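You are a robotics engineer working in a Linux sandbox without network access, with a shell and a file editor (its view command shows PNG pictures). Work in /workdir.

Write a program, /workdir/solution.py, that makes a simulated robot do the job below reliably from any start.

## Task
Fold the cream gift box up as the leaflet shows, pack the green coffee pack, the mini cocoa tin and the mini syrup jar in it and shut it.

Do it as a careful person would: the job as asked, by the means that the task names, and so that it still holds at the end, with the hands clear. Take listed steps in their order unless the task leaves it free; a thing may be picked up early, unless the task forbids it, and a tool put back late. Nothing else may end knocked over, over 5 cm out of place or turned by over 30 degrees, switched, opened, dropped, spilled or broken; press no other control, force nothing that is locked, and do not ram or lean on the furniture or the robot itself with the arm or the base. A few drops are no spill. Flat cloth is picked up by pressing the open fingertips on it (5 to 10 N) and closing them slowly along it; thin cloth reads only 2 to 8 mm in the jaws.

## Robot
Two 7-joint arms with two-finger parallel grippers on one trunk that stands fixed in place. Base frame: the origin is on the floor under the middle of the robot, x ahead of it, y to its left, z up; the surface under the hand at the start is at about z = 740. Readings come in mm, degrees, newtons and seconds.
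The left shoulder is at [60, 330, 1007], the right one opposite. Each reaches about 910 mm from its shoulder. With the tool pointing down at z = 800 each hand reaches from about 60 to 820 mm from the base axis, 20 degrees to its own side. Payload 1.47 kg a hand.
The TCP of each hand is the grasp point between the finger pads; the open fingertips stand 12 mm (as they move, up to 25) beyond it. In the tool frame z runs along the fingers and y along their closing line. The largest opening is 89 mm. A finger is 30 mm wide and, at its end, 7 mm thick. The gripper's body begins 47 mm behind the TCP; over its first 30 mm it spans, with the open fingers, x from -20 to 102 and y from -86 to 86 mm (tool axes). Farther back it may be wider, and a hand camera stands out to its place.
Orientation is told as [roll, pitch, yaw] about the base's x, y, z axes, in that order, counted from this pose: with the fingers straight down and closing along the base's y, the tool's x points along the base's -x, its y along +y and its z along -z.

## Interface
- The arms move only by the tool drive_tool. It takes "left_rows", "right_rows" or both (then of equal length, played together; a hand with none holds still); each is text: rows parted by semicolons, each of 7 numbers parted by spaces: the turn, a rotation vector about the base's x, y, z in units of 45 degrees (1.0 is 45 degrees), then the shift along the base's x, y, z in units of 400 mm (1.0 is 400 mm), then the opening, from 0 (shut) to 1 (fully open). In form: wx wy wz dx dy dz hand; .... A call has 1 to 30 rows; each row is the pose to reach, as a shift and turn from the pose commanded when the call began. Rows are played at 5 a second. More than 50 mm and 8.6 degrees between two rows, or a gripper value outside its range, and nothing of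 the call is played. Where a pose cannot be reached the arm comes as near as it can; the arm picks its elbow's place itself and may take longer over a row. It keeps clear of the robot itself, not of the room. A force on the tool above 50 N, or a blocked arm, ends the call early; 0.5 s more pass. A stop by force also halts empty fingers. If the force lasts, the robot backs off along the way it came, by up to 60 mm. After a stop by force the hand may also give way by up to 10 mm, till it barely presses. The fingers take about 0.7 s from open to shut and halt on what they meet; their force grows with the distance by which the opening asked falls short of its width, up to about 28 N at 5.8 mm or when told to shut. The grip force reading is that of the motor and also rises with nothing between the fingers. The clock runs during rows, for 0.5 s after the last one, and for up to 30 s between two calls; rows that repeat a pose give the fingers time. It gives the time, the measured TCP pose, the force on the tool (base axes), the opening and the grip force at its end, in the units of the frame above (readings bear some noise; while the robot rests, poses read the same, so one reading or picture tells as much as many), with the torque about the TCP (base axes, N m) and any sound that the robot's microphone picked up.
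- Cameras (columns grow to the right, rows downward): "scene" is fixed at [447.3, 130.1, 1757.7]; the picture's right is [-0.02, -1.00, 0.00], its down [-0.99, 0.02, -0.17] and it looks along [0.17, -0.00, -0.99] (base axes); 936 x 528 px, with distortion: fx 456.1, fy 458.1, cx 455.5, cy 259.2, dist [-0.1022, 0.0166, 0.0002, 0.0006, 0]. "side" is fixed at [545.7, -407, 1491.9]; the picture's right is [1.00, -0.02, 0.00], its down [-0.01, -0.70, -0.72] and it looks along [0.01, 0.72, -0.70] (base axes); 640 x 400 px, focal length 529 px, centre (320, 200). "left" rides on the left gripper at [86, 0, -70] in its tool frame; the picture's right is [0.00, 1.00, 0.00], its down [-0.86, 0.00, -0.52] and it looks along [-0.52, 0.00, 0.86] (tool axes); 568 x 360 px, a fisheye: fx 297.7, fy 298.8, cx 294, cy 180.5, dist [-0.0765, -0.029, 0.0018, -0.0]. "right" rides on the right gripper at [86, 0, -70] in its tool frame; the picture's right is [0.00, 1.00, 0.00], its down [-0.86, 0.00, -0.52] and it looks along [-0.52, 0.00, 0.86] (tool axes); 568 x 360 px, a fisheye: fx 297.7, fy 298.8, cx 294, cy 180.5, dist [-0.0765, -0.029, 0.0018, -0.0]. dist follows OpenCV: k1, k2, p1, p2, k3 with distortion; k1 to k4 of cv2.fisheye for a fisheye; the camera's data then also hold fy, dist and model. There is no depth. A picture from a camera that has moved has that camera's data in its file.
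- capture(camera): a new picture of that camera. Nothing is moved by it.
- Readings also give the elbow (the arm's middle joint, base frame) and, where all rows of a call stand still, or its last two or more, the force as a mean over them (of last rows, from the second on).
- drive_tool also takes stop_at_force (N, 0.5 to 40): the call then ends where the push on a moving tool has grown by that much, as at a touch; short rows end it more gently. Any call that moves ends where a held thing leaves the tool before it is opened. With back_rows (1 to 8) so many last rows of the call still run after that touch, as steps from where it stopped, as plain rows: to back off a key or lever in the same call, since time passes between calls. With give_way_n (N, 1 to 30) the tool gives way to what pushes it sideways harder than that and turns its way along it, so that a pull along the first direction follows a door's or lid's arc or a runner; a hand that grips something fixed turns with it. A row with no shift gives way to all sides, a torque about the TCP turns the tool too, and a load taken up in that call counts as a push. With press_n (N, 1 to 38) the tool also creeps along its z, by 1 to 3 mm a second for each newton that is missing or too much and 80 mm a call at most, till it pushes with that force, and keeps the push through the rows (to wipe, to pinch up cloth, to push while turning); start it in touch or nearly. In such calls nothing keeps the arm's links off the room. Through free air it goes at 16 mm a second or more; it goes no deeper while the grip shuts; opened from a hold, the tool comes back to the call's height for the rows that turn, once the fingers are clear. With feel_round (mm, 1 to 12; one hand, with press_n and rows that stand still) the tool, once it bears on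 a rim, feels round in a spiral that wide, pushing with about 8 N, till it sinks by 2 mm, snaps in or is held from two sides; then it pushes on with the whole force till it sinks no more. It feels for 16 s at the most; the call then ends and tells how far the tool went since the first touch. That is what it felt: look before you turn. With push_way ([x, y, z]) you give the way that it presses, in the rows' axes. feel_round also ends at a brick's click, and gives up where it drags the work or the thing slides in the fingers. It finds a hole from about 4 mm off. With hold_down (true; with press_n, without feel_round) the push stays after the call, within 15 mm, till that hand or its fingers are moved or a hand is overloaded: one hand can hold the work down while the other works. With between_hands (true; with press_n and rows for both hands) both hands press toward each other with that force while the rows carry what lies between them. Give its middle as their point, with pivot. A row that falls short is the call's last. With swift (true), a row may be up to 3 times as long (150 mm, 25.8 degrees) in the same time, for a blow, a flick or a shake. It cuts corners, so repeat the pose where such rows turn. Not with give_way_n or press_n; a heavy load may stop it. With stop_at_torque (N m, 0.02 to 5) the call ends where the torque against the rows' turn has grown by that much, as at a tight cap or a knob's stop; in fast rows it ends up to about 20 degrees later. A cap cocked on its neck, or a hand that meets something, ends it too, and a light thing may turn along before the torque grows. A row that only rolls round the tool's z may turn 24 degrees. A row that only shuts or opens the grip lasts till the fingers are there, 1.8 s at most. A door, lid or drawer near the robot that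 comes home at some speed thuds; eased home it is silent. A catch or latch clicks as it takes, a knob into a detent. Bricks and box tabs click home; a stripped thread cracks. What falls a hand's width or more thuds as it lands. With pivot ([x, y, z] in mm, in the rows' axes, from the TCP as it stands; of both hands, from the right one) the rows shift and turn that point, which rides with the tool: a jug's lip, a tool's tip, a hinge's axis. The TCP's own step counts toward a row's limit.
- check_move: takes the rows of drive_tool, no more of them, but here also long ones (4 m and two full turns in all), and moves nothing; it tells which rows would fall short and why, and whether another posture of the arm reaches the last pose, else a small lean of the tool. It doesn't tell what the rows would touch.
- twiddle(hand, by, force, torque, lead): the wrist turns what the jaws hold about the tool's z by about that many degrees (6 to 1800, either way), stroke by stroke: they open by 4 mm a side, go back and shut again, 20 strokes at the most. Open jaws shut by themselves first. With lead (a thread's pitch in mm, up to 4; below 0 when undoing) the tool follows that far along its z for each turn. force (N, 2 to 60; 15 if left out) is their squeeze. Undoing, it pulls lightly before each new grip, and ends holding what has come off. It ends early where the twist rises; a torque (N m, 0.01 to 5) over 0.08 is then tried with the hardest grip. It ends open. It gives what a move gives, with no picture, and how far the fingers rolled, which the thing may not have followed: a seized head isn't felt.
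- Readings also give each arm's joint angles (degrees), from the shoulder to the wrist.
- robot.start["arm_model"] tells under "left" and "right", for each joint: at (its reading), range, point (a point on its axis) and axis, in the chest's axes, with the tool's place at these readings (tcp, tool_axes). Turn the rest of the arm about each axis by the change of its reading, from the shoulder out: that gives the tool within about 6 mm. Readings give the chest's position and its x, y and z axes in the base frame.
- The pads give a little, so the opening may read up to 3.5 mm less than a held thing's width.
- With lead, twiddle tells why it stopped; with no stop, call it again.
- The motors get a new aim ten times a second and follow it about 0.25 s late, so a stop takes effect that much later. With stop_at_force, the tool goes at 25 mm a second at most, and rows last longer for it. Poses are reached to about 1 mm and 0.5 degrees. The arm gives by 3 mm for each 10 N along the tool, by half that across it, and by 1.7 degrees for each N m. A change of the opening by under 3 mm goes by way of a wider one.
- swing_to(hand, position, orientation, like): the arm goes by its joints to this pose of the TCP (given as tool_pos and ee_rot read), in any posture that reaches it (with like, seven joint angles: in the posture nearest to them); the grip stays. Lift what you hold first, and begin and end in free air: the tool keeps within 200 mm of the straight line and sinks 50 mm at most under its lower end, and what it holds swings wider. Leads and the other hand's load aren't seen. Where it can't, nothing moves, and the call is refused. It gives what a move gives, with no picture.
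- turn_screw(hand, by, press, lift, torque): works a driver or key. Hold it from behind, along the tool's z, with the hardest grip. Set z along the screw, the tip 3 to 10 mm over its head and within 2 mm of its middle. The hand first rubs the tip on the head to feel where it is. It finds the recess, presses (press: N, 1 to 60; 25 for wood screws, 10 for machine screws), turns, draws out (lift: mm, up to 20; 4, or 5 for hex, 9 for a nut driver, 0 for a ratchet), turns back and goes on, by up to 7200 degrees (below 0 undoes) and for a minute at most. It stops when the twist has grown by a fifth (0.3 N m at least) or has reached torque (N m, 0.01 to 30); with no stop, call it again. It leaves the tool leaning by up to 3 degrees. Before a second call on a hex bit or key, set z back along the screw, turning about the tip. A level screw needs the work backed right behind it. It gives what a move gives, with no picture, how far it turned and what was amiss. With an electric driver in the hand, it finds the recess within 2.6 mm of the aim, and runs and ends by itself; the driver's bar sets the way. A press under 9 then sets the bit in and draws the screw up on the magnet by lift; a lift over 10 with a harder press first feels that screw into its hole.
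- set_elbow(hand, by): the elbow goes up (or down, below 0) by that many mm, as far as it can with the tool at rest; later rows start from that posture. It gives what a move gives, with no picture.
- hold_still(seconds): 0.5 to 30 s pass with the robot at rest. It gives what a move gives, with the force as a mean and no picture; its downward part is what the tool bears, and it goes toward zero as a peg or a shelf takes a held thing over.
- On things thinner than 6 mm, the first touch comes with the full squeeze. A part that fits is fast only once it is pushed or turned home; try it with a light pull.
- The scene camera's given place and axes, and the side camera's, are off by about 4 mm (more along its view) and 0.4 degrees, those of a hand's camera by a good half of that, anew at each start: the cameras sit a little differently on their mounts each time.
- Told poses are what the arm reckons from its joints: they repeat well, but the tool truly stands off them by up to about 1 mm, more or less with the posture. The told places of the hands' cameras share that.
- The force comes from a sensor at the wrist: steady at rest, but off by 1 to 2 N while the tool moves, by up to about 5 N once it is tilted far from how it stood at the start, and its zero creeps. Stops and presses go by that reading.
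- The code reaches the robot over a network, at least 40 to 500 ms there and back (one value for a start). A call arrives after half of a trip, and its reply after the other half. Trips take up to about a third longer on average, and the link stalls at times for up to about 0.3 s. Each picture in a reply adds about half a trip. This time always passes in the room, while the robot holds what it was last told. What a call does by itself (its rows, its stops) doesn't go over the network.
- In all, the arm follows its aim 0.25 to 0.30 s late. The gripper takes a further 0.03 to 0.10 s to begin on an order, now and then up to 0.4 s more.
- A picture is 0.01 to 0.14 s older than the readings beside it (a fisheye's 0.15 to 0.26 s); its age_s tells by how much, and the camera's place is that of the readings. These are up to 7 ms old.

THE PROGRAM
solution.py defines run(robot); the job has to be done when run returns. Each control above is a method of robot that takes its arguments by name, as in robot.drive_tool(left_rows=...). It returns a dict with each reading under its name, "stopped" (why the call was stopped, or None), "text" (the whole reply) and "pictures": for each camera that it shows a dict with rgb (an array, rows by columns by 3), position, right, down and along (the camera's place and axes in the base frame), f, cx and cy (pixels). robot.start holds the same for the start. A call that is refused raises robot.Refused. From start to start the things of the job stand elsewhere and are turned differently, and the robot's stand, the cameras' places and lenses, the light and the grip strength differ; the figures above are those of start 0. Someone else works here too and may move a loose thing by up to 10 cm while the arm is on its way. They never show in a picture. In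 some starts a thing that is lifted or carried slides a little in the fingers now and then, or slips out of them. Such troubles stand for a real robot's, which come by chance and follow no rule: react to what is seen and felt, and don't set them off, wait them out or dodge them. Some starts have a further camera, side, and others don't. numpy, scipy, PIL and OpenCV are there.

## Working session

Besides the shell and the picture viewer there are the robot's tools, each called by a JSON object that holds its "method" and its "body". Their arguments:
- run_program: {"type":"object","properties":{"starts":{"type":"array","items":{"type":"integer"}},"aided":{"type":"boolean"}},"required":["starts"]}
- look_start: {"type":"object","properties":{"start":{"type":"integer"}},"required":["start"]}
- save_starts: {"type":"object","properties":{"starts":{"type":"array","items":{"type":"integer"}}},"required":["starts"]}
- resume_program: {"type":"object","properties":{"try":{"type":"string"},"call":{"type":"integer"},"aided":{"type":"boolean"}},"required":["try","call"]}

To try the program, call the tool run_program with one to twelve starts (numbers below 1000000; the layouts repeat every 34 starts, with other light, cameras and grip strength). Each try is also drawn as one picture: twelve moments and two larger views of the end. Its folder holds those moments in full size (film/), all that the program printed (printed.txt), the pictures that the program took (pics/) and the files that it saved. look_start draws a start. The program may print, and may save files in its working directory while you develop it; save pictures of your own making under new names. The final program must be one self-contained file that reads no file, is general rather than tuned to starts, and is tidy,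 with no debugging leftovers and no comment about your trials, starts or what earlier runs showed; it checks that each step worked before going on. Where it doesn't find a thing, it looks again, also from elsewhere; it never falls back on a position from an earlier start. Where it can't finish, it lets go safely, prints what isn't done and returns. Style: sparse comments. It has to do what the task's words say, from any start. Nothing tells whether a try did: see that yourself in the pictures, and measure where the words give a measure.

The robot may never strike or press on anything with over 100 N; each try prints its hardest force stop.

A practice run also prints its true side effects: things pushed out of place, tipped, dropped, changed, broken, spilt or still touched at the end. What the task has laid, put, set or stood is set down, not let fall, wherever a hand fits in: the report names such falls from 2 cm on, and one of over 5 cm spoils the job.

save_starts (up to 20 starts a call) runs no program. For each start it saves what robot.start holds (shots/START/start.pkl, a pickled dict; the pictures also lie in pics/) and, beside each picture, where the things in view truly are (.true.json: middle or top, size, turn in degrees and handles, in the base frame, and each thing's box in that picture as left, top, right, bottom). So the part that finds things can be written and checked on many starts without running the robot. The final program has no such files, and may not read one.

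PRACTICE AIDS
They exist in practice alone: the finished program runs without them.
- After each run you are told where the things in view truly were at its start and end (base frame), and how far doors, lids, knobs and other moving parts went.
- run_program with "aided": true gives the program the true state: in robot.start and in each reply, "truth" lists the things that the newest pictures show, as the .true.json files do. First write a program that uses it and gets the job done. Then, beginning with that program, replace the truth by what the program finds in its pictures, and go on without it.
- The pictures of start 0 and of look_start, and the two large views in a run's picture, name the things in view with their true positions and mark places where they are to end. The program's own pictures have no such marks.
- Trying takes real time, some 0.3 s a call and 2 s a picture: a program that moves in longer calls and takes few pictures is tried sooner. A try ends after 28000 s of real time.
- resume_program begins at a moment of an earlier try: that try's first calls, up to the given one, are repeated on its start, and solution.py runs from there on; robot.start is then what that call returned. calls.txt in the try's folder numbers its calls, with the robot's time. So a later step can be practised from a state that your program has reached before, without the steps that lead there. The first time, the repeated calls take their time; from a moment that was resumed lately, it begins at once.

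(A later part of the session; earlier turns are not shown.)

```bash
cd /workdir; cat dev/opening.py dev/main.py dev/shim.py
```

```text
def lowest(R, gap):
    """How far the lowest fingertip corner lies below the tip's middle."""
    return -min((R @ [x, y, 0])[2] for x in (-15, 15) for y in (-gap / 2 - 6, gap / 2 + 6))


def leaning(side, camera, lean, toward=0.):
    """The hand leaning out to one side of the box, and toward its front."""
    return rot(Y, -toward) @ rot(X, -side * lean) @ tool(-Z, camera)


def pin_path(box, x, y, R):
    pin = box.at([x, y, CARD + 4 + lowest(R, 0)], R, 0)
    return [backed(pin, 60), pin]


class Lift:
    """Gets the fingers' narrow sides under the edge of the front wall, which lies flat, and raises it.

    One finger drags the edge up by friction; the other stays low and then takes it over."""
    GAP = 26

    def __init__(self, box, y, camera, lean):
        self.edge, self.camera, self.lean, self.level = box.sub([-HALF_DEPTH - HEIGHT, y, 0]), camera, lean, 0.

    def pose(self, finger, x, z=0., lean=0., yaw=0., roll=0.):
        R = rot(Y, -lean) @ rot(Z, yaw) @ rot(X, roll) @ tool(-Z, self.camera * X)
        y = finger * (self.GAP / 2 + 3)
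        corner = tip(self.GAP, 15 * self.camera, -y * self.camera)
        floor = lowest(R, self.GAP) + (R @ (corner - tip(self.GAP)))[2]
        return self.edge.at([x, y, self.level + max(z, floor)], R, self.GAP, corner)

    def low(self, x, z=0.):
        return self.pose(1, x, z, yaw=-4, roll=-.7)

    def swap(self, x):
        return [self.pose(1, x + .5 * k / 3, yaw=-4, roll=7.5 * k / 3) for k in (1, 2, 3)] + [
            self.pose(1, x + .5, roll=7.5), self.pose(-1, x + .5, yaw=6, roll=7.5)]

    def arc(self, x):
        path = []
        for a in (7, 10, 14, 19, 25, 32, 40, 50, 60, 70, 80, 85):
            lean = np.interp(a, [4, 25, 60, 90], [0, self.lean, self.lean, 10])
            under, fade = np.interp(a, [10, 30, 60], [3, 5, 12]), max(0, 1 - a / 40)
            path.append(self.pose(-1, x * (.4 + .6 * fade) + HEIGHT * (1 - cos(a)) + under * sin(lean),
                                  HEIGHT * sin(a) - under * cos(lean), lean, 6 * fade, 7.5 * fade))
        return path + [self.pose(-1, 10, 45, 15), self.pose(-1, -15, 70, 15)]

    def path(self):
        return [self.low(20, 45), self.low(-7)] + self.arc(5)[1::2]

    def sound(self, rig, h):
        """Takes the table's level from the top of the card, since the edge may overhang the table."""
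        rig.go(h, self.low(20, 45), self.low(20, CARD + 3), step=25)
        start = rig.cmd[h][0][2]
        touch = rig.feel(h, -Z, 1.5, 7, .8)
        if touch is None:
            raise Trouble('the front wall was not felt')
        self.level = 3 - start + rig.cmd[h][0][2] + touch / 3 + .4
        note(rig, 'level %.1f' % self.level, h)

    def run(self, rig, h, push):
        rig.go(h, self.low(20, 8), self.low(-7, 8), self.low(-7, 3), self.low(-7), step=12)
        rest = rig.force(h)
        for x in np.arange(-1, 20, 1.5):
            rig.go(h, self.low(x), step=2.5)
            f = self.edge.R.T @ (rig.force(h) - rest)
            if -f[0] - .4 * max(f[2], 0) > push:
                note(rig, 'edge at %.1f' % x, h)
                rig.go(h, *self.swap(x), turn=3)
                rig.go(h, *self.arc(x + .5), step=9, turn=5)
                return True
        rig.go(h, self.low(x, 45))
        return False


def plan_lift(site):
    """Which hand lifts the front wall and how, and how the other pins the base meanwhile."""
    rig, box, best = site.rig, site.box, None
    hands = sorted(HANDS, key=lambda h: -SIDE[h] * (-box.R[1, 0] - .3))
    for h, lean, camera in itertools.product(hands, (25, 14), (-1, 1)):
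        away = box.R.T @ (SIDE[OTHER[h]] * Y - .4 * X)
        y = -36 if away[1] > 0 else 36
        lift = Lift(box, y, camera, lean)
        if site.clearance(lift.edge.out([[-20, -12, 0], [-20, 12, 0]])).min() < 22:
            lift = Lift(box, -y, camera, lean)
        plan = rig.choose(h, [lift.path()])
        if plan.least < (best[0] if best else 0):
            continue
        ways = sorted((-90, -60, -30, 0, 30, 60, 90), key=lambda a: -(rot(Z, a) @ X) @ away)
        pins = [pin_path(box, 10, 10 * sin(a), rot(Z, a) @ rot(Y, 35) @ tool(-Z, side)) for a in ways[:4] for side in (X, -Y, Y)]
        pin = rig.choose(OTHER[h], pins, plan)
        least = min(plan.least, pin.least) - (lean < 25) * 8
        if not best or least > best[0]:
            best = least, h, lift, plan, pin.path
        if least > 18:
            break
    return best if best and best[0] > 4 else None


def draw_nearer(site):
    """Pushes a blank whose front wall faces away, and is out of reach, toward the robot by that wall's edge."""
    rig, box = site.rig, site.box

    def free(shift):
        return site.clearance(box.out(OUTLINE + shift)).min() > 10 and box.out(shift + 55 * X)[0] > site.edges[0] + 60

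    shifts = [shift for a in (0, -16, 16) for shift in itertools.takewhile(free, np.outer(range(30, 161, 10), rot(Z, a) @ X))]
    if not shifts:
        raise Trouble('neither hand can get at the front wall')
    shift = min(shifts, key=lambda shift: box.out(shift)[0] + abs(shift[1]))

    def path(camera, lean):
        R = rot(Y, lean) @ tool(-Z, camera * X)
        return [box.at([-HALF_DEPTH - HEIGHT - 29, -155 * shift[1] / shift[0], lowest(R, 46) + z], R, 46) for z in (50, 4)]

    options = [(h, rig.choose(h, [path(camera, lean) for lean in (10, 20) for camera in (1, -1)])) for h in HANDS]
    h, plan = max(options, key=lambda option: option[1].score)
    rig.go(h, *rig.follow(h, plan).path, step=25)
    touch = rig.feel(h, -Z, 1.5, 9, .8)
    if touch is None:
        raise Trouble('the table was not felt')
    rig.move(h, Z * (touch / 3 + .3))
    rig.move(h, box.R @ (shift + 14 * X), step=10)
    rig.move(h, box.R @ [-10, 0, 60])
    site.place(box.sub(shift))
    rig.park(h)


def raise_front(site):
    rig = site.rig
    site.loose.add('front')
    site.shape({})
    for attempt in range(6):
        choice = plan_lift(site)
        if not choice:
            draw_nearer(site)
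            site.locate(HANDS)
            continue
        _, h, lift, plan, pin = choice
        other = OTHER[h]
        rig.follow(h, plan)
        rig.enter(other, pin, beside=plan)
        done, box = False, site.box
        if site.locate() < 15:
            rig.go(other, pin[-1], step=25)
            rig.press(other, 30)
            if site.locate() < 15:
                lift.edge = site.box.sub(box.into(lift.edge.o))
                lift.sound(rig, h)
                done = lift.run(rig, h, 7) or lift.run(rig, h, 5)
                note(rig, 'lifted', h)
            rig.go(other, pin[-1], shifted(pin[-1], 10 * Z), step=6)
            rig.go(other, pin[0])
        rig.park(other, h)
        site.locate(HANDS)
        if done:
            return site.confirm('front', 42, 24)
    raise Trouble('the front wall could not be raised')


OUTLINE = np.concatenate([ring(face, 30)[0] for face, sure in card_shape({}, ['front'])[::2] if sure])


def home_of(site):
    """Where the box is folded: near the table's front right corner, square to the robot."""
    front, right, _ = site.edges
    spots = [Frame.flat(x, right + y, 0) for x in np.arange(front + 55, front + 200, 10) for y in (135, 120, 105)]
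    reach = np.r_[OUTLINE, [[u, 235, 0] for u in (-75, -20, 35, 95)]]
    return max(spots, key=lambda spot: 4 * min(site.clearance(spot.out(reach)).min(), 25) + .5 * spot.o[1]
               - abs(spot.o[0] - 470))


def route(site, goal, turn):
    """Frames along which the blank slides clear of other things to a goal, and the least clearance on the way."""
    start, cell, turns = site.box, 14., max(1, round(abs(turn) / 5))
    front, right, _ = site.edges
    outlines = [OUTLINE @ rot(Z, goal.yaw - turn * k / turns).T for k in range(turns + 1)]
    scale = np.array([cell, cell, 2.5 * abs(turn) / turns])

    @functools.cache
    def room(node):
        middle = goal.o + [cell * node[0], cell * node[1], 0]
        return min(site.clearance(middle + outlines[node[2]]).min(), middle[0] - front - 20, middle[1] - right - 20)

    first = (*np.round((start.o - goal.o)[:2] / cell).astype(int), turns)
    heap, came = [(0, 0, first, None)], {}
    while (0, 0, 0) not in came:
        _, cost, node, before = heapq.heappop(heap)
        if node in came:
            continue
        came[node] = before
        for step in itertools.product((-1, 0, 1), (-1, 0, 1), (0, -1)):
            to = tuple(a + b for a, b in zip(node, step))
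            if to not in came and to[2] >= 0:
                total = cost + np.linalg.norm(scale * step) + .15 * np.clip(25 - room(to), 0, 40) ** 2
                heapq.heappush(heap, (total + 1.3 * np.linalg.norm(scale * to), total, to, node))
    nodes = [(0, 0, 0)]
    while came[nodes[-1]]:
        nodes.append(came[nodes[-1]])
    smooth = ndimage.uniform_filter1d(np.array(nodes[::-1], float), 3, axis=0)[2:-1:2]
    frames = [Frame.flat(*goal.o[:2] + cell * node[:2], goal.yaw - turn * node[2] / turns) for node in smooth]
    return frames + [goal], min(map(room, nodes[:max(len(nodes) - 3, 1)]))


def front_grip(box, y, camera, gap=0., out=0., lean=0.):
    """Fingers astride the front wall where it stands upright."""
    R = leaning(camera, camera * Y, lean)
    return box.at([-HALF_DEPTH - out, y, CARD / 2 + 13 + lowest(R, 0)], R, gap)


def leaned(box, grip, angle):
    """The hand that holds the front wall, with that wall at an angle."""
    return turned(grip, box.out([-HALF_DEPTH, 0, CARD / 2]), box.R @ Y, angle - 90)


def tipped(box, grip, angle):
    """The hand that holds the front wall, with the base raised about its back edge."""
    return shifted(grip, box.R @ [1 - cos(angle), 0, sin(angle)] * 2 * HALF_DEPTH)


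def plan_carry(site, home):
    """A hand, its grip and the frames through which it takes the blank: all the way home if it can."""
    rig, box = site.rig, site.box
    turn = wrap(home.yaw - box.yaw)
    routes = [route(site, home, t) for t in [turn] + [turn - 360 * np.sign(turn)] * int(abs(turn) > 140)]
    routes.sort(key=lambda found: -min(found[1], 15))
    options = []
    for part in (1, .6, .3):
        for (frames, room), (h, y, camera) in itertools.product(routes, (
                ('right', -60, -1), ('right', 60, 1), ('left', 60, 1), ('left', -60, -1), ('right', -60, 1), ('left', 60, -1))):
            frames = frames[:max(1, round(part * len(frames)))]
            astride = front_grip(box, y, camera, 56, 24)
            path = [shifted(astride, 70 * Z), astride] + [front_grip(frame, y, camera) for frame in [box] + frames]
            last = (h, y, camera) == ('right', -60, -1) and frames[-1] is home
            if last:
                grip = path[-1]
                path += [*[tipped(home, grip, a) for a in (45, 90, 45)], grip, leaned(home, grip, 45), grip]
            elif len(routes[0][0]) < 3:
                continue
            plan = rig.choose(h, [path])
            options.append((min(plan.least, 15) + min(room, 10) + 10 * part + 3 * last, h, y, camera, frames, plan, last))
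            if plan.least > 15 and room > 5:
                return options[-1][1:]
    return max(options, key=lambda option: option[0])[1:]


def bring_home(site):
    """Takes the box by its front wall to where it is folded. The right hand ends holding that wall upright."""
    rig = site.rig
    for attempt in range(8):
        site.shape({'front': 42})
        site.locate(HANDS)
        site.spot_items(site.look('scene'))
        h, y, camera, frames, plan, last = plan_carry(site, home_of(site))
        rig.follow(h, plan)
        if site.locate() > 8:
            continue
        box = site.box
        rig.go(h, front_grip(box, y, camera, 56, 24), step=25, touch=15)
        rig.go(h, *[front_grip(box, y, camera, gap, out) for gap, out in ((30, 11), (8, 0))], step=5)
        rig.take(h, 'front wall', 1.2, 5)
        rig.go(h, *[front_grip(frame, y, camera) for frame in frames], step=15, turn=5)
        site.place(frames[-1])
        site.shape({'front': 90})
        if last:
            site.look_from(site.box.out([60, 150, 0]), [X, rot(Z, 45) @ X, Y, -Y], 200)
            if site.locate() < 20:
                return
        rig.held.pop(h)
        rig.go(h, front_grip(frames[-1], y, camera, 56, 24), step=6)
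        rig.move(h, 80 * Z)
        rig.park(h)
    raise Trouble('the box could not be brought to a place for folding')


def steps_for(site):
    return [('find the box', site.survey),
            ('raise the front wall', lambda: raise_front(site)),
            ('raise the back wall', lambda: raise_back(site)),
            ('turn in the left ears', lambda: fold_side(site, 1)),
            ('turn in the right ears', lambda: fold_side(site, -1)),
            ('lock the left wall', lambda: lock_left(site)),
            ('lock the right wall', lambda: lock_right(site)),
            ('seat the side walls', lambda: seat_walls(site)),
            *[('pack the ' + item.name, lambda item=item: pack(site, item)) for item in site.items],
            ('bend the tuck flap', lambda: bend_tuck(site)),
            ('fold the right wing', lambda: fold_wing(site, -1)),
            ('fold the left wing', lambda: fold_wing(site, 1)),
            ('shut the lid', lambda: shut_lid(site)),
            ('check the lid', lambda: check_lid(site))]


def stand_back(site):
    """Sets down any load, lets go and takes both hands away."""
    rig = site.rig
    for h in HANDS:
        try:
            if h in rig.held and rig.gap(h) > 20:
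                rig.feel(h, -Z, 2, 90, 3)
            if h in rig.held:
                rig.release(h, min(rig.gap(h) + 18, SPAN), 70)
            elif rig.cmd[h][0][2] < TABLE + 150:
                rig.go(h, backed(rig.cmd[h], 70), step=15)
        except (Trouble, rig.robot.Refused) as trouble:
            print('While letting go:', trouble)
    try:
        rig.park(*HANDS)
    except (Trouble, rig.robot.Refused) as trouble:
        print('While moving away:', trouble)


def run(robot):
    site = Site(Rig(robot))
    steps = steps_for(site)
    for number, (name, step) in enumerate(steps):
        for attempt in range(3):
            try:
                note(site.rig, '== ' + name)
                step()
                break
            except (Trouble, robot.Refused) as trouble:
                print('Trouble in the step "%s": %s' % (name, trouble))
                stand_back(site)
        else:
            print('Not done:', ', '.join(name for name, _ in steps[number:]))
            return
    stand_back(site)
    print('The box is folded, packed and shut.')


# ---- dev shim ----
import builtins, json, time
np.set_printoptions(precision=1,suppress=True,linewidth=200)
_log=open('log.txt','w')
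_jl=open('joints.txt','w')
def print(*a): builtins.print(*a,file=_log,flush=True)
MODEL={'left': {'at': [-66.89, -62.67, 31.98, 135.38, 28.77, 101.67, 135.32], 'range': [[-175.0, 175.0], [-116.0, 118.0], [-175.0, 175.0], [-3.0, 181.0], [-175.0, 175.0], [-95.0, 178.0], [-175.0, 175.0]], 'point': [[60.0, 330.0, 0.0], [60.0, 330.0, 0.0], [-42.2, 90.6, 134.5], [-8.6, 98.5, 174.1], [246.7, 297.7, 310.0], [246.7, 297.7, 310.0], [301.0, 350.9, 213.0]], 'axis': [[0.0, 0.0, -1.0], [-0.9198, 0.3925, 0.0], [0.3487, 0.8171, -0.4592], [-0.6847, 0.5566, 0.4705], [-0.6977, -0.6872, -0.2025], [-0.7016, 0.7126, -0.001], [-0.0009, 0.0006, 1.0]], 'slides': [False, False, False, False, False, False, False], 'tcp': [301.1, 350.8, 63.2], 'tool_axes': [[-1.0, 0.0021, -0.0009], [0.0021, 1.0, -0.0006], [0.0009, -0.0006, -1.0]]}, 'right': {'at': [36.18, 12.6, 6.88, 90.8, -1.54, 76.71, -136.75], 'range': [[-175.0, 175.0], [-116.0, 118.0], [-175.0, 175.0], [-3.0, 181.0], [-175.0, 175.0], [-95.0, 178.0], [-175.0, 175.0]], 'point': [[60.0, -330.0, 0.0], [60.0, -330.0, 0.0], [111.6, -292.3, 285.9], [148.9, -257.2, 274.6], [406.1, -18.1, 271.1], [406.1, -18.1, 271.1], [461.5, 34.0, 174.1]], 'axis': [[0.0, 0.0, 1.0], [-0.5903, 0.8072, 0.0], [0.1761, 0.1288, 0.9759], [-0.6804, 0.7323, 0.0261], [0.7088, 0.6668, -0.2302], [-0.6852, 0.7284, -0.0001], [-0.0001, -0.0003, -1.0]], 'slides': [False, False, False, False, False, False, False], 'tcp': [461.4, 33.9, 24.3], 'tool_axes': [[-1.0, -0.0001, 0.0001], [-0.0001, 1.0, -0.0003], [-0.0001, -0.0003, -1.0]]}}
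TRUTH={}; FRESH={}
class Spy:
    def __init__(s,robot):
        s.r=robot; s.start=dict(robot.start); s.start.setdefault('arm_model',MODEL); s.Refused=robot.Refused; s.n=0; s.t=s.start.get('t',0); s.note(s.start)
    def note(s,r):
        s.t=r.get('t',s.t)
        if 'left_joint angles' in r: _jl.write(json.dumps([s.n]+[r[h+k] for h in HANDS for k in('_joint angles','_tool_pos','_ee_rot','_elbow','_force','_finger_gap')])+'\n'); _jl.flush()
        if r.get('truth'):
            FRESH.clear()
            for t in r['truth']: k=t['name'].replace('cream gift box ',''); TRUTH[k]=FRESH[k]=t
        odd={k:v for k,v in r.items() if k not in('text','truth','pictures','t','stopped','arm_model','taken','age_s') and not k.startswith(('left_','right_','chest','stops so far','stopped')) and 'joints allow' not in k}
        if odd or r.get('stopped'): print('   ! call',s.n,(r.get('stopped') or '')[:90],str(odd)[:200])
    def __getattr__(s,name):
        def f(**kw):
            s.n+=1; r=getattr(s.r,name)(**kw); s.note(r)
            if name=='swing_to': print('   swing',kw['hand'],np.array(kw['like']).round(),np.array(r[kw['hand']+'_joint angles']).round(),r['t'])
            return r
        return f
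PIV={'front wall':(-51.4,0),'back wall':(51.4,0),'left outer wall':(0,93.2),'right outer wall':(0,-93.2),'cream gift box':(0,0)}
def truebox():
    t=TRUTH['cream gift box']; P=[];Q=[]
    for k,uv in PIV.items():
        if k in FRESH: P.append(uv); Q.append(FRESH[k].get('pivot',FRESH[k]['centre'])[:2])
    yaw=t['yaw']+90
    if len(P)<3: return Frame.flat(*t['centre'][:2],yaw)
    P=np.array(P,float);Q=np.array(Q,float); p=P-P.mean(0); q=Q-Q.mean(0)
    y2=np.degrees(np.arctan2((p[:,0]*q[:,1]-p[:,1]*q[:,0]).sum(),(p*q).sum())); yaw=yaw+np.clip(wrap(y2-yaw),-.5,.5)*.7
    return Frame.flat(*(Q.mean(0)-rot(Z,yaw)[:2,:2]@P.mean(0)),yaw)
SHORT={'front wall':'F','back wall':'B','lid':'lid','tuck flap':'tuck'}
for s_,S_ in(('left','L'),('right','R')): SHORT.update({s_+' front ear':S_+'fe',s_+' back ear':S_+'be',s_+' outer wall':S_+'o',s_+' wall top':S_+'t',s_+' inner wall':S_+'i',s_+' lid wing':S_+'w'})
def st(rig,tag,h=None,B=None):
    t=TRUTH.get('cream gift box')
    s='%s c%d t%.0f '%(tag,rig.robot.n,rig.robot.t)
    if h: s+='F%s gap%.1f '%(rig.force(h) if B is None else B.R.T@rig.force(h),rig.gap(h))
    if t: s+=' '.join('%s%s%.0f'%(v,'=' if k in FRESH else '~',TRUTH[k]['now']) for k,v in SHORT.items() if k in TRUTH and abs(TRUTH[k]['now'])>1.5)+' box%s %.0f t%s'%([int(c) for c in t['centre']],wrap(t['yaw']+90),t['tilt'])
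    print(s)
def snap(rig,c,name):
    p=rig.robot.capture(camera=c)['pictures'][c]; cv2.imwrite(name+'.png',p['rgb'][...,::-1]); json.dump({k:(v.tolist() if hasattr(v,'tolist') else v) for k,v in p.items() if k!='rgb'},open(name+'.json','w')); return p

def note(rig,tag,h=None): st(rig,tag+(' '+h[0].upper() if h else ''),h)
```

```bash
cd /workdir; cat dev/folding.py dev/packing.py dev/closing.py
```

```text
def stand_off(R, normal):
    """How far the shut fingers stand out from their tip's middle along a direction."""
    return max(normal @ R @ p for x in (-1, 1) for y in (-1, 1) for p in ([15 * x, 6 * y, 0], [8 * x, 13 * y, -10]))


def hold_front(site, h):
    """Sees to it that this hand holds the front wall upright, and gives its pose."""
    rig = site.rig
    if not rig.holder('front wall'):
        bring_home(site)
    if rig.holder('front wall') != h:
        box, side = site.box, SIDE[h]
        astride = front_grip(box, 60 * side, side, 24, lean=7)
        rig.enter(h, [backed(astride, 70), astride], later=[tipped(box, astride, 32), leaned(box, astride, 58), astride])
        rig.go(h, astride, step=25, touch=15)
        rig.take(h, 'front wall', 1.2, 5)
        rig.release(OTHER[h], 24, 90)
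    return rig.cmd[h]


def raise_back(site):
    """Creases the back wall's hinge by tipping the base up, then bends that wall well past upright."""
    grip = hold_front(site, 'right')
    rig, box = site.rig, site.box

    def push(angle, r, below=0):
        return box.at([HALF_DEPTH + r * cos(angle), 40, r * sin(angle) - below], rot(X, -35) @ tool(-Z, X), 0, tip(0, -15))

    def pushes(*steps):
        return [push(*step) for step in steps]

    pin = pin_path(box, 73, 50, rot(Y, 22) @ rot(X, -28) @ tool(-Z, X))
    rig.perform('left', ('left', pin, 25, lambda: rig.press('left', 30)),
                ('right', [tipped(box, grip, a) for a in (*range(10, 91, 10), 80, 70, 60, 50, 40)], 18, lambda: note(rig, 'tipped', 'right')),
                ('left', [pin[-1], shifted(pin[-1], 6 * Z)], 8),
                ('left', [backed(pin[-1], 65), push(50, 240)], 40),
                ('right', [tipped(box, grip, a) for a in (30, 20, 10, 0)], 18),
                ('left', pushes((38, 220), (35, 208, 20), *[(a, 196, 22) for a in (40, 50, 60, 70)]), 20),
                ('right', [leaned(box, grip, 70)], 20),
                ('left', pushes((80, 196, 22), (90, 196, 30)), 20),
                ('right', [leaned(box, grip, 45)], 20),
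                ('left', pushes((98, 150), (105, 115), (115, 110)), 20),
                ('left', pushes((125, 110), (133, 110), (139, 110)), 10, lambda: note(rig, 'pushed', 'left')),
                ('left', pushes((130, 110), (115, 110), (100, 110), (85, 110), (80, 150), (75, 196), (75, 230)), 20),
                ('right', [grip], 20))
    site.loose.add('lid')
    site.confirm('back', 69, 52)


def ear_sweep(box, side, end, wall_angle):
    """The shut fingertips push an ear of the front (end -1) or back (end 1) wall round its hinge."""
    hinge = np.array([end * HALF_DEPTH, side * EAR_HINGE, CARD / 2])
    up = np.array([end * cos(wall_angle), 0, sin(wall_angle)])
    inward = np.array([-end * sin(wall_angle), 0, cos(wall_angle)])
    path = []
    for a in (*range(-20, 141, 20), 155):
        along, normal = cos(a) * side * Y + sin(a) * inward, cos(a) * inward - sin(a) * side * Y
        R = leaning(side, -side * Y, 45, np.interp(a, [60, 140], [0, 20]) * (end > 0))
        path.append(box.at(hinge + 20 * up + 30 * along - (stand_off(R, normal) + CARD / 2) * normal, R, 0))
    return path


def fold_side(site, side):
    """Turns both ears of one side in, then tips the base to get under the side wall and raises that."""
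    h, other = HAND[side], HAND[-side]
    grip = hold_front(site, other)
    rig, box = site.rig, site.box

    def at(u, v, w, lean=45, point=None):
        return box.at([u, side * v, w], leaning(side, -side * Y, lean), 0, point)

    def under(v, w, lean=45):
        return at(-22, v, w, lean, tip(0, 15))

    rear, front = ear_sweep(box, side, 1, 69), ear_sweep(box, side, -1, 90)
    rise = [under(HALF_WIDTH + r * cos(a), r * sin(a), lean)
            for a, r, lean in ((22, 97, 45), (34, 96, 45), (47, 96, 42), (60, 97, 36), (74, 97, 30), (88, 97, 25))]
    rig.perform(h, (h, [at(95, 175, 65), *rear], 14, lambda: note(rig, 'rear', h)),
                (h, [*rear[-2:3:-1], at(0, 160, 40), at(-75, 160, 40)], 25),
                (h, front, 14, lambda: note(rig, 'front', h)),
                (h, [*front[-2:3:-1], at(-25, 170, 45), under(220, 55), under(218, 26)], 25),
                (other, [tipped(box, grip, 16), tipped(box, grip, 32)], 18),
                (h, [under(190, 26)], 15),
                (other, [leaned(box, grip, 58)], 10),
                (h, rise, 14, lambda: note(rig, 'risen', h)),
                (h, [*rise[-2:1:-1], under(185, 70, 40), under(185, 110, 35)], 25),
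                (other, [grip], 20))
    site.shape({h + ' front ear': 83, h + ' back ear': 76})
    site.confirm(h + ' wall', 36, 18)


def take_ears(site):
    """The right hand pinches both ears of its side and draws them down, which sets the long walls upright."""
    hold_front(site, 'left')
    rig, box = site.rig, site.box

    def at(u, w, gap, v=EAR_HINGE):
        return box.at([u, -v, w], leaning(-1, -X, 0, 9), gap)

    rig.enter('right', [at(4, 80, 30, 95), at(4, 26, 30), at(-2, 6, 0)])
    rig.go('right', at(4, 26, 30, 95), step=20, touch=15)
    rig.go('right', at(4, 26, 10), step=4)
    rig.take('right', 'pair of ears', 1.5, 6.5)
    rest = rig.force('right')[2]
    for u, w in ((1.5, 19), (-.5, 12), (-2, 6), (-2, 2), (-2, -2)):
        rig.go('right', at(u, w, 0), step=3)
        if rig.force('right')[2] - rest > 33:
            break
    for _ in range(5):
        push = rig.force('right')[2] - rest
        if push < 8:
            break
        rig.move('right', Z * (push - 5) / 2.6)
    rig.release('left', 24, 90)
    site.shape({'back': 86})
    note(rig, 'ears', 'right')


def roll_over(site, side):
    """Stands a side wall up, rolls its inner wall over the ears and squeezes it home."""
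    rig, box, h = site.rig, site.box, HAND[side]

    def heel(a, r, lean):
        return box.at([-12, side * (HALF_WIDTH + r * cos(a)), r * sin(a)], leaning(side, -X, lean, 8), 0,
                      tip(0, 0, -side * 13) - 10 * Z)

    def inner(v, w, lean, gap, u=-12):
        return box.at([u, side * v, w], leaning(side, -X, lean, 8), gap, tip(gap, 0, -side * (gap / 2 + 3)))

    def astride(gap):
        return box.at([-4, side * (EAR_HINGE - .25 * max(gap - 10, 0)), 18], leaning(side, -X, 0, 8), gap)

    rise = [heel(*k) for k in ((25, 130, 30), (30, 105, 32), (45, 96, 34), (60, 96, 32), (75, 96, 28), (88, 96, 25))]
    over = [inner(90 - r * sin(a) + 5 * cos(a), 54 + r * cos(a), lean, gap) for a, r, lean, gap in
            ((20, 38, 20, 10), (40, 35, 15, 20), (60, 31, 10, 28), (80, 28, 5, 36), (90, 27, 0, 36))]
    rig.enter(h, rise + over + [astride(36)])
    rig.go(h, *rise, step=14)
    rig.go(h, *over, *[inner(63, w, 0, 36, -4) for w in (42, 30, 18)], step=8)
    note(rig, 'down', h)
    for gap in (28, 20, 14, 10):
        rig.go(h, astride(gap), astride(gap), step=4)
    rig.take(h, 'side wall', 8, 11.5)
    site.shape({h + ' ' + part: angle for part, angle in LOCKED.items()})
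    note(rig, 'rolled', h)


def hold_side(site, side):
    rig, h = site.rig, HAND[side]
    site.locate()
    astride = site.box.at([-12, side * EAR_HINGE, 38], leaning(side, -X, 0, 16), 28)
    rig.enter(h, [backed(astride, 50), astride])
    rig.go(h, astride, step=25, touch=15)
    rig.take(h, 'side wall', 8, 11.5)
    rig.move(h, -3 * Z)


def lock_left(site):
    take_ears(site)
    roll_over(site, 1)


def lock_right(site):
    rig = site.rig
    if rig.holder('side wall') != 'left':
        hold_side(site, 1)
    if rig.holder('pair of ears'):
        rig.release('right', 30, 90)
    roll_over(site, -1)
    for h in HANDS:
        rig.release(h, 24, 60)


def seat_walls(site):
    """Presses on the rim of each side wall, so that its tabs sit fully in their slots."""
    rig = site.rig
    site.loose.discard('front')
    site.shape({'front': 84, 'back': 85})
    for h in ('right', 'left'):
        over = site.box.at([-4, SIDE[h] * 89, 64], leaning(SIDE[h], -X, 0, 8), 0)
        rig.enter(h, [backed(over, 40), over])
        rig.go(h, over, step=25, touch=15)
        rest = rig.force(h)[2]
        if rig.feel(h, -Z, 3, 14, 2) is None:
            raise Trouble('the %s wall is not standing' % h)
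        for _ in range(8):
            if rig.force(h)[2] - rest < 26:
                rig.move(h, -2 * Z)
        height = rig.point(h, tip(0))[2] - TABLE
        note(rig, 'rim at %.1f' % height, h)
        rig.go(h, over, backed(over, 60))
        if not 50 < height < 59:
            raise Trouble('the %s wall did not seat' % h)
    rig.park('right')


def grasp(frame, item, lean, width, floor=0.):
    """The left hand astride an item that stands at a frame, leaning to that frame's -x."""
    return frame.at([0, 0, floor + item.size[2] - 14], leaning(1, -X, 0, lean), min(width + 20, SPAN))


def slot_of(site, item):
    return site.box.sub([*item.slot, 0])


def carry_path(site, pick, put):
    """Low, and round the open lid."""
    gate = site.box.out([np.clip(400 - site.box.o[0], -25, 25), 250, 0])
    up, over = shifted(pick, CARRY * Z), shifted(put, CARRY * Z)
    gate[2] = up[0][2]
    first, second = (np.linalg.norm(gate - pose[0]) for pose in (up, over))
    return [up, (gate, *between(up, over, first / (first + second))[1:]), over]


def grasps(site, item, turns, leans):
    """The ways to take an item (heading, lean, width) that keep fingers and camera off its neighbours, roomiest first."""
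    found = []
    for turn, lean in itertools.product(turns, leans):
        heading = wrap(turn + (site.box.yaw if item.round else item.frame.yaw))
        width = item.size[0] if turn % 180 else item.size[1]
        points = [(x, y * (width / 2 + 20), 0) for x in (-22, 0, 15) for y in (-1, 1)]
        points += [(x, y, 0) for x in (-100, -130) for y in (-22, 22)] * (lean > 20)
        room = site.clearance(Frame.flat(*item.frame.o[:2], heading).out(points), item).min()
        if room > 0:
            found.append((min(room, 12) - .3 * lean - .03 * abs(wrap(heading - site.box.yaw - 30)), heading, lean, width))
    return [way[1:] for way in sorted(found, reverse=True)]


def free_spot(site, item):
    """A clear place beside the box, within easy reach."""
    spots = [site.box.out([x, y, 0]) for x in range(-40, 161, 20) for y in range(220, 341, 20)]
    return max((spot for spot in spots if spot[0] > site.edges[0] + 50),
               key=lambda spot: min(site.clearance(spot, item), 95) - .1 * np.linalg.norm(spot - site.box.out([0, 260, 0])))


def plan_pick(site, item):
    """A grasp and a plan that take an item to its slot, or else to a spot where it is easier to take."""
    options = []
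    for direct in (True, False):
        turns = range(0, 360, 30) if item.round else range(0, 360, 180 if direct else 90)
        ways, paths = grasps(site, item, turns, (16, 26) if direct else (5, 16, 28, 40))[:8], []
        spots = [None if direct else Frame.flat(*free_spot(site, item)[:2], 0 if width == item.size[1] else 80) for _, _, width in ways]
        for (heading, lean, width), spot in zip(ways, spots):
            pick = grasp(Frame.flat(*item.frame.o[:2], heading), item, lean, width)
            put = grasp(spot or slot_of(site, item), item, lean, width)
            carry = carry_path(site, pick, put) if direct else [shifted(pose, CARRY * Z) for pose in (pick, put)]
            paths.append([shifted(pick, HOVER * Z), pick, *carry, put])
        if paths:
            plan = site.rig.choose('left', paths, enough=12)
            options.append((min(plan.least, 12) + 4 * direct, plan, ways[plan.number], spots[plan.number]))
            if plan.least > 8:
                break
    if not options:
        raise Trouble('there is no room to take the ' + item.name)
    return max(options, key=lambda option: option[0])[1:]


def set_down(site, put, width):
    """Lowers the load until it bears, lets go and backs off."""
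    rig = site.rig
    rig.go('left', shifted(put, 22 * Z, 0), step=12, touch=8)
    if rig.feel('left', -Z, 2, 32, 2) is None:
        raise Trouble('the load met no floor')
    note(rig, 'down at %.1f' % (rig.cmd['left'][0] - put[0])[2], 'left')
    rig.release('left', width + 7, 90)


def pack(site, item):
    rig = site.rig
    for attempt in range(6):
        site.find(item)
        plan, (heading, lean, width), spot = plan_pick(site, item)
        rig.follow('left', plan)
        before = item.frame
        if not site.spot(item, site.look('left')):
            rig.park('left')
            continue
        turn = 0 if item.round else wrap(2 * (item.frame.yaw - before.yaw)) / 2
        if np.linalg.norm(item.frame.o - before.o) > 12 or abs(turn) > 12:
            continue
        pick = grasp(Frame.flat(*item.frame.o[:2], heading + turn), item, lean, width)
        rig.go('left', shifted(pick, 50 * Z), step=25)
        rig.go('left', pick, step=12, touch=8)
        rig.take('left', item.name, width - 5, width + 4)
        if spot:
            put = grasp(spot, item, lean, width)
            rig.go('left', *[shifted(pose, CARRY * Z, 0) for pose in (pick, put)], step=25)
            set_down(site, put, width)
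            continue
        carry = carry_path(site, pick, grasp(slot_of(site, item), item, lean, width, CARD))
        rig.go('left', *[shifted(pose, 0, 0) for pose in carry[:2]], step=25)
        site.locate()
        put = grasp(slot_of(site, item), item, lean, width, CARD)
        rig.go('left', shifted(put, CARRY * Z, 0), step=25)
        set_down(site, put, width)
        item.packed = True
        return
    raise Trouble('the %s could not be taken' % item.name)


def lid_frame(box, opening):
    """x from the hinge along the lid, z out of its inner face."""
    return box.sub([HALF_DEPTH + HEIGHT * cos(85), 0, CARD / 2 + HEIGHT * sin(85)], rot(Y, opening - 180))


def tuck_frame(box, angle):
    return lid_frame(box, 95).sub([LID, 0, 0], rot(Y, -angle))


def bend_tuck(site):
    """Bends the tuck flap just so far that its spring will hold the lid shut."""
    hold_side(site, 1)
    rig, box = site.rig, site.box

    def at(angle, gap, y=-58):
        return tuck_frame(box, angle).at([24, y, 0], tool(Y, -X), gap)

    start = site.angles.get('tuck', 0)
    rig.enter('right', [at(start, 36, -150), at(start, 36), at(60, 0), at(114, 0)])
    rig.go('right', at(start, 36), step=20, touch=10)
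    rig.take('right', 'tuck flap', 1.2, 5)
    rig.go('right', *[at(a, 0) for a in (15, 30, 45, 60, 75, 90, 102, 114, 100, 85, 70, 58) if a > start])
    site.shape({'tuck': 58})
    rig.release('right', 30, 95)
    rig.release('left', 24, 50)


def fold_wing(site, side):
    """Folds a wing flat onto the lid, so that it springs back to square. The other hand holds the lid by its tuck."""
    site.locate()
    rig, h, other = site.rig, HAND[side], HAND[-side]
    lid = lid_frame(site.box, 95)

    def at(angle):
        along, normal = cos(angle) * side * Y + sin(angle) * Z, cos(angle) * Z - sin(angle) * side * Y
        yaw = np.interp(angle, [0, 90, 170], [-15, 0, 25])
        R = tool(-side * Y - np.tan(np.radians(yaw)) * Z - .2 * X, X)
        return lid.at([58, side * WING_HINGE, 0] + 31 * along - (stand_off(R, normal) + CARD / 2) * normal, R, 0)

    sweep = [at(a) for a in (-25, *range(0, 161, 20), 170, 180)]
    astride = tuck_frame(site.box, 58).at([9, side * 40, 0], tool(-X, -side * Y), 32)
    rig.enter(other, [backed(astride, 60), astride])
    rig.go(other, astride, step=25, touch=10)
    rig.take(other, 'tuck flap', 1.2, 5)
    rig.move(other, -3 * Z)
    rig.enter(h, [backed(sweep[0], 50)] + sweep)
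    rig.go(h, *sweep, step=10, turn=5)
    note(rig, 'wing', h)
    rig.go(h, *sweep[-2:3:-1], step=20)
    rig.go(h, backed(rig.cmd[h], 60), step=25)
    rig.release(other, 24, 60)
    rig.park(other)
    site.look_from(site.box.out([0, 50 * side, 0]), [-X, rot(Z, -35) @ -X], 280)
    site.confirm(h + ' wing', 92, 45)


def lid_path(box, camera):
    def slant(opening):
        return np.clip(40, 65 - opening, 97 - opening)

    def at(opening, x, z, gap, finger):
        R = tool([-cos(slant(opening)), 0, sin(slant(opening))], camera)
        return lid_frame(box, opening).at([x, 10, z], R, gap, tip(gap, 0, finger * np.sign(R[2, 1]) * gap / 2))

    def corner(opening, bend, wide=0.):
        gap = (27 * sin(bend) + CARD) / cos(slant(opening)) + wide
        return at(opening, LID + 27 * cos(bend) + CARD / 2, 27 * sin(bend), gap, 1)

    take = [backed(corner(95, 56, 16), 55), corner(95, 56, 16), corner(95, 75, 10), corner(93, 90, 4)]
    swing = [corner(opening, 100) for opening in (85, 75, 65, 55, 45, 36, 29, 23, 18)]
    return take + swing + [at(opening, LID - 30, -CARD / 2, 60, -1) for opening in (17, 8, 0)]


def shut_lid(site):
    """The right hand takes the corner of lid and tuck between its fingers; the left one backs the box."""
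    site.locate()
    rig, box = site.rig, site.box
    plan = rig.enter('right', *[lid_path(box, camera) for camera in (-Y, Y)])
    R = rot(Z, -25) @ leaning(1, X, 60, -15)
    stop = box.at([HALF_DEPTH + 4.5 + stand_off(R, -X), 22, 33], R, 0)
    way = [shifted(stop, box.R @ by) for by in ([25, 50, 50], [12, 0, 0], [0, 0, 0])]
    rig.enter('left', way, beside=plan)
    rig.go('left', *way[1:], step=20)
    rig.go('right', *plan.path[1:-3], step=9, turn=4)
    note(rig, 'lid', 'right')
    rig.go('right', *plan.path[-3:], step=6, turn=4, touch=30)
    note(rig, 'lid', 'right')
    rig.go('right', backed(rig.cmd['right'], 50), step=12)
    rig.go('left', *way[1::-1], step=20)
    site.shape({'back': 91, 'lid': 88, 'tuck': 92})


def check_lid(site):
    """Feels the lid's height near its front edge."""
    rig = site.rig
    over = site.box.at([-30, 0, 78], leaning(-1, -Y, 0), 0)
    rig.enter('right', [backed(over, 30), over])
    rig.go('right', over, step=20, touch=5)
    if rig.feel('right', -Z, 1.5, 30, 1.5) is None:
        raise Trouble('the lid was not felt')
    height = rig.point('right', tip(0))[2] - TABLE
    note(rig, 'lid at %.1f' % height, 'right')
    rig.go('right', backed(over, 30))
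    if height > 62:
        raise Trouble('the lid is not shut')
```

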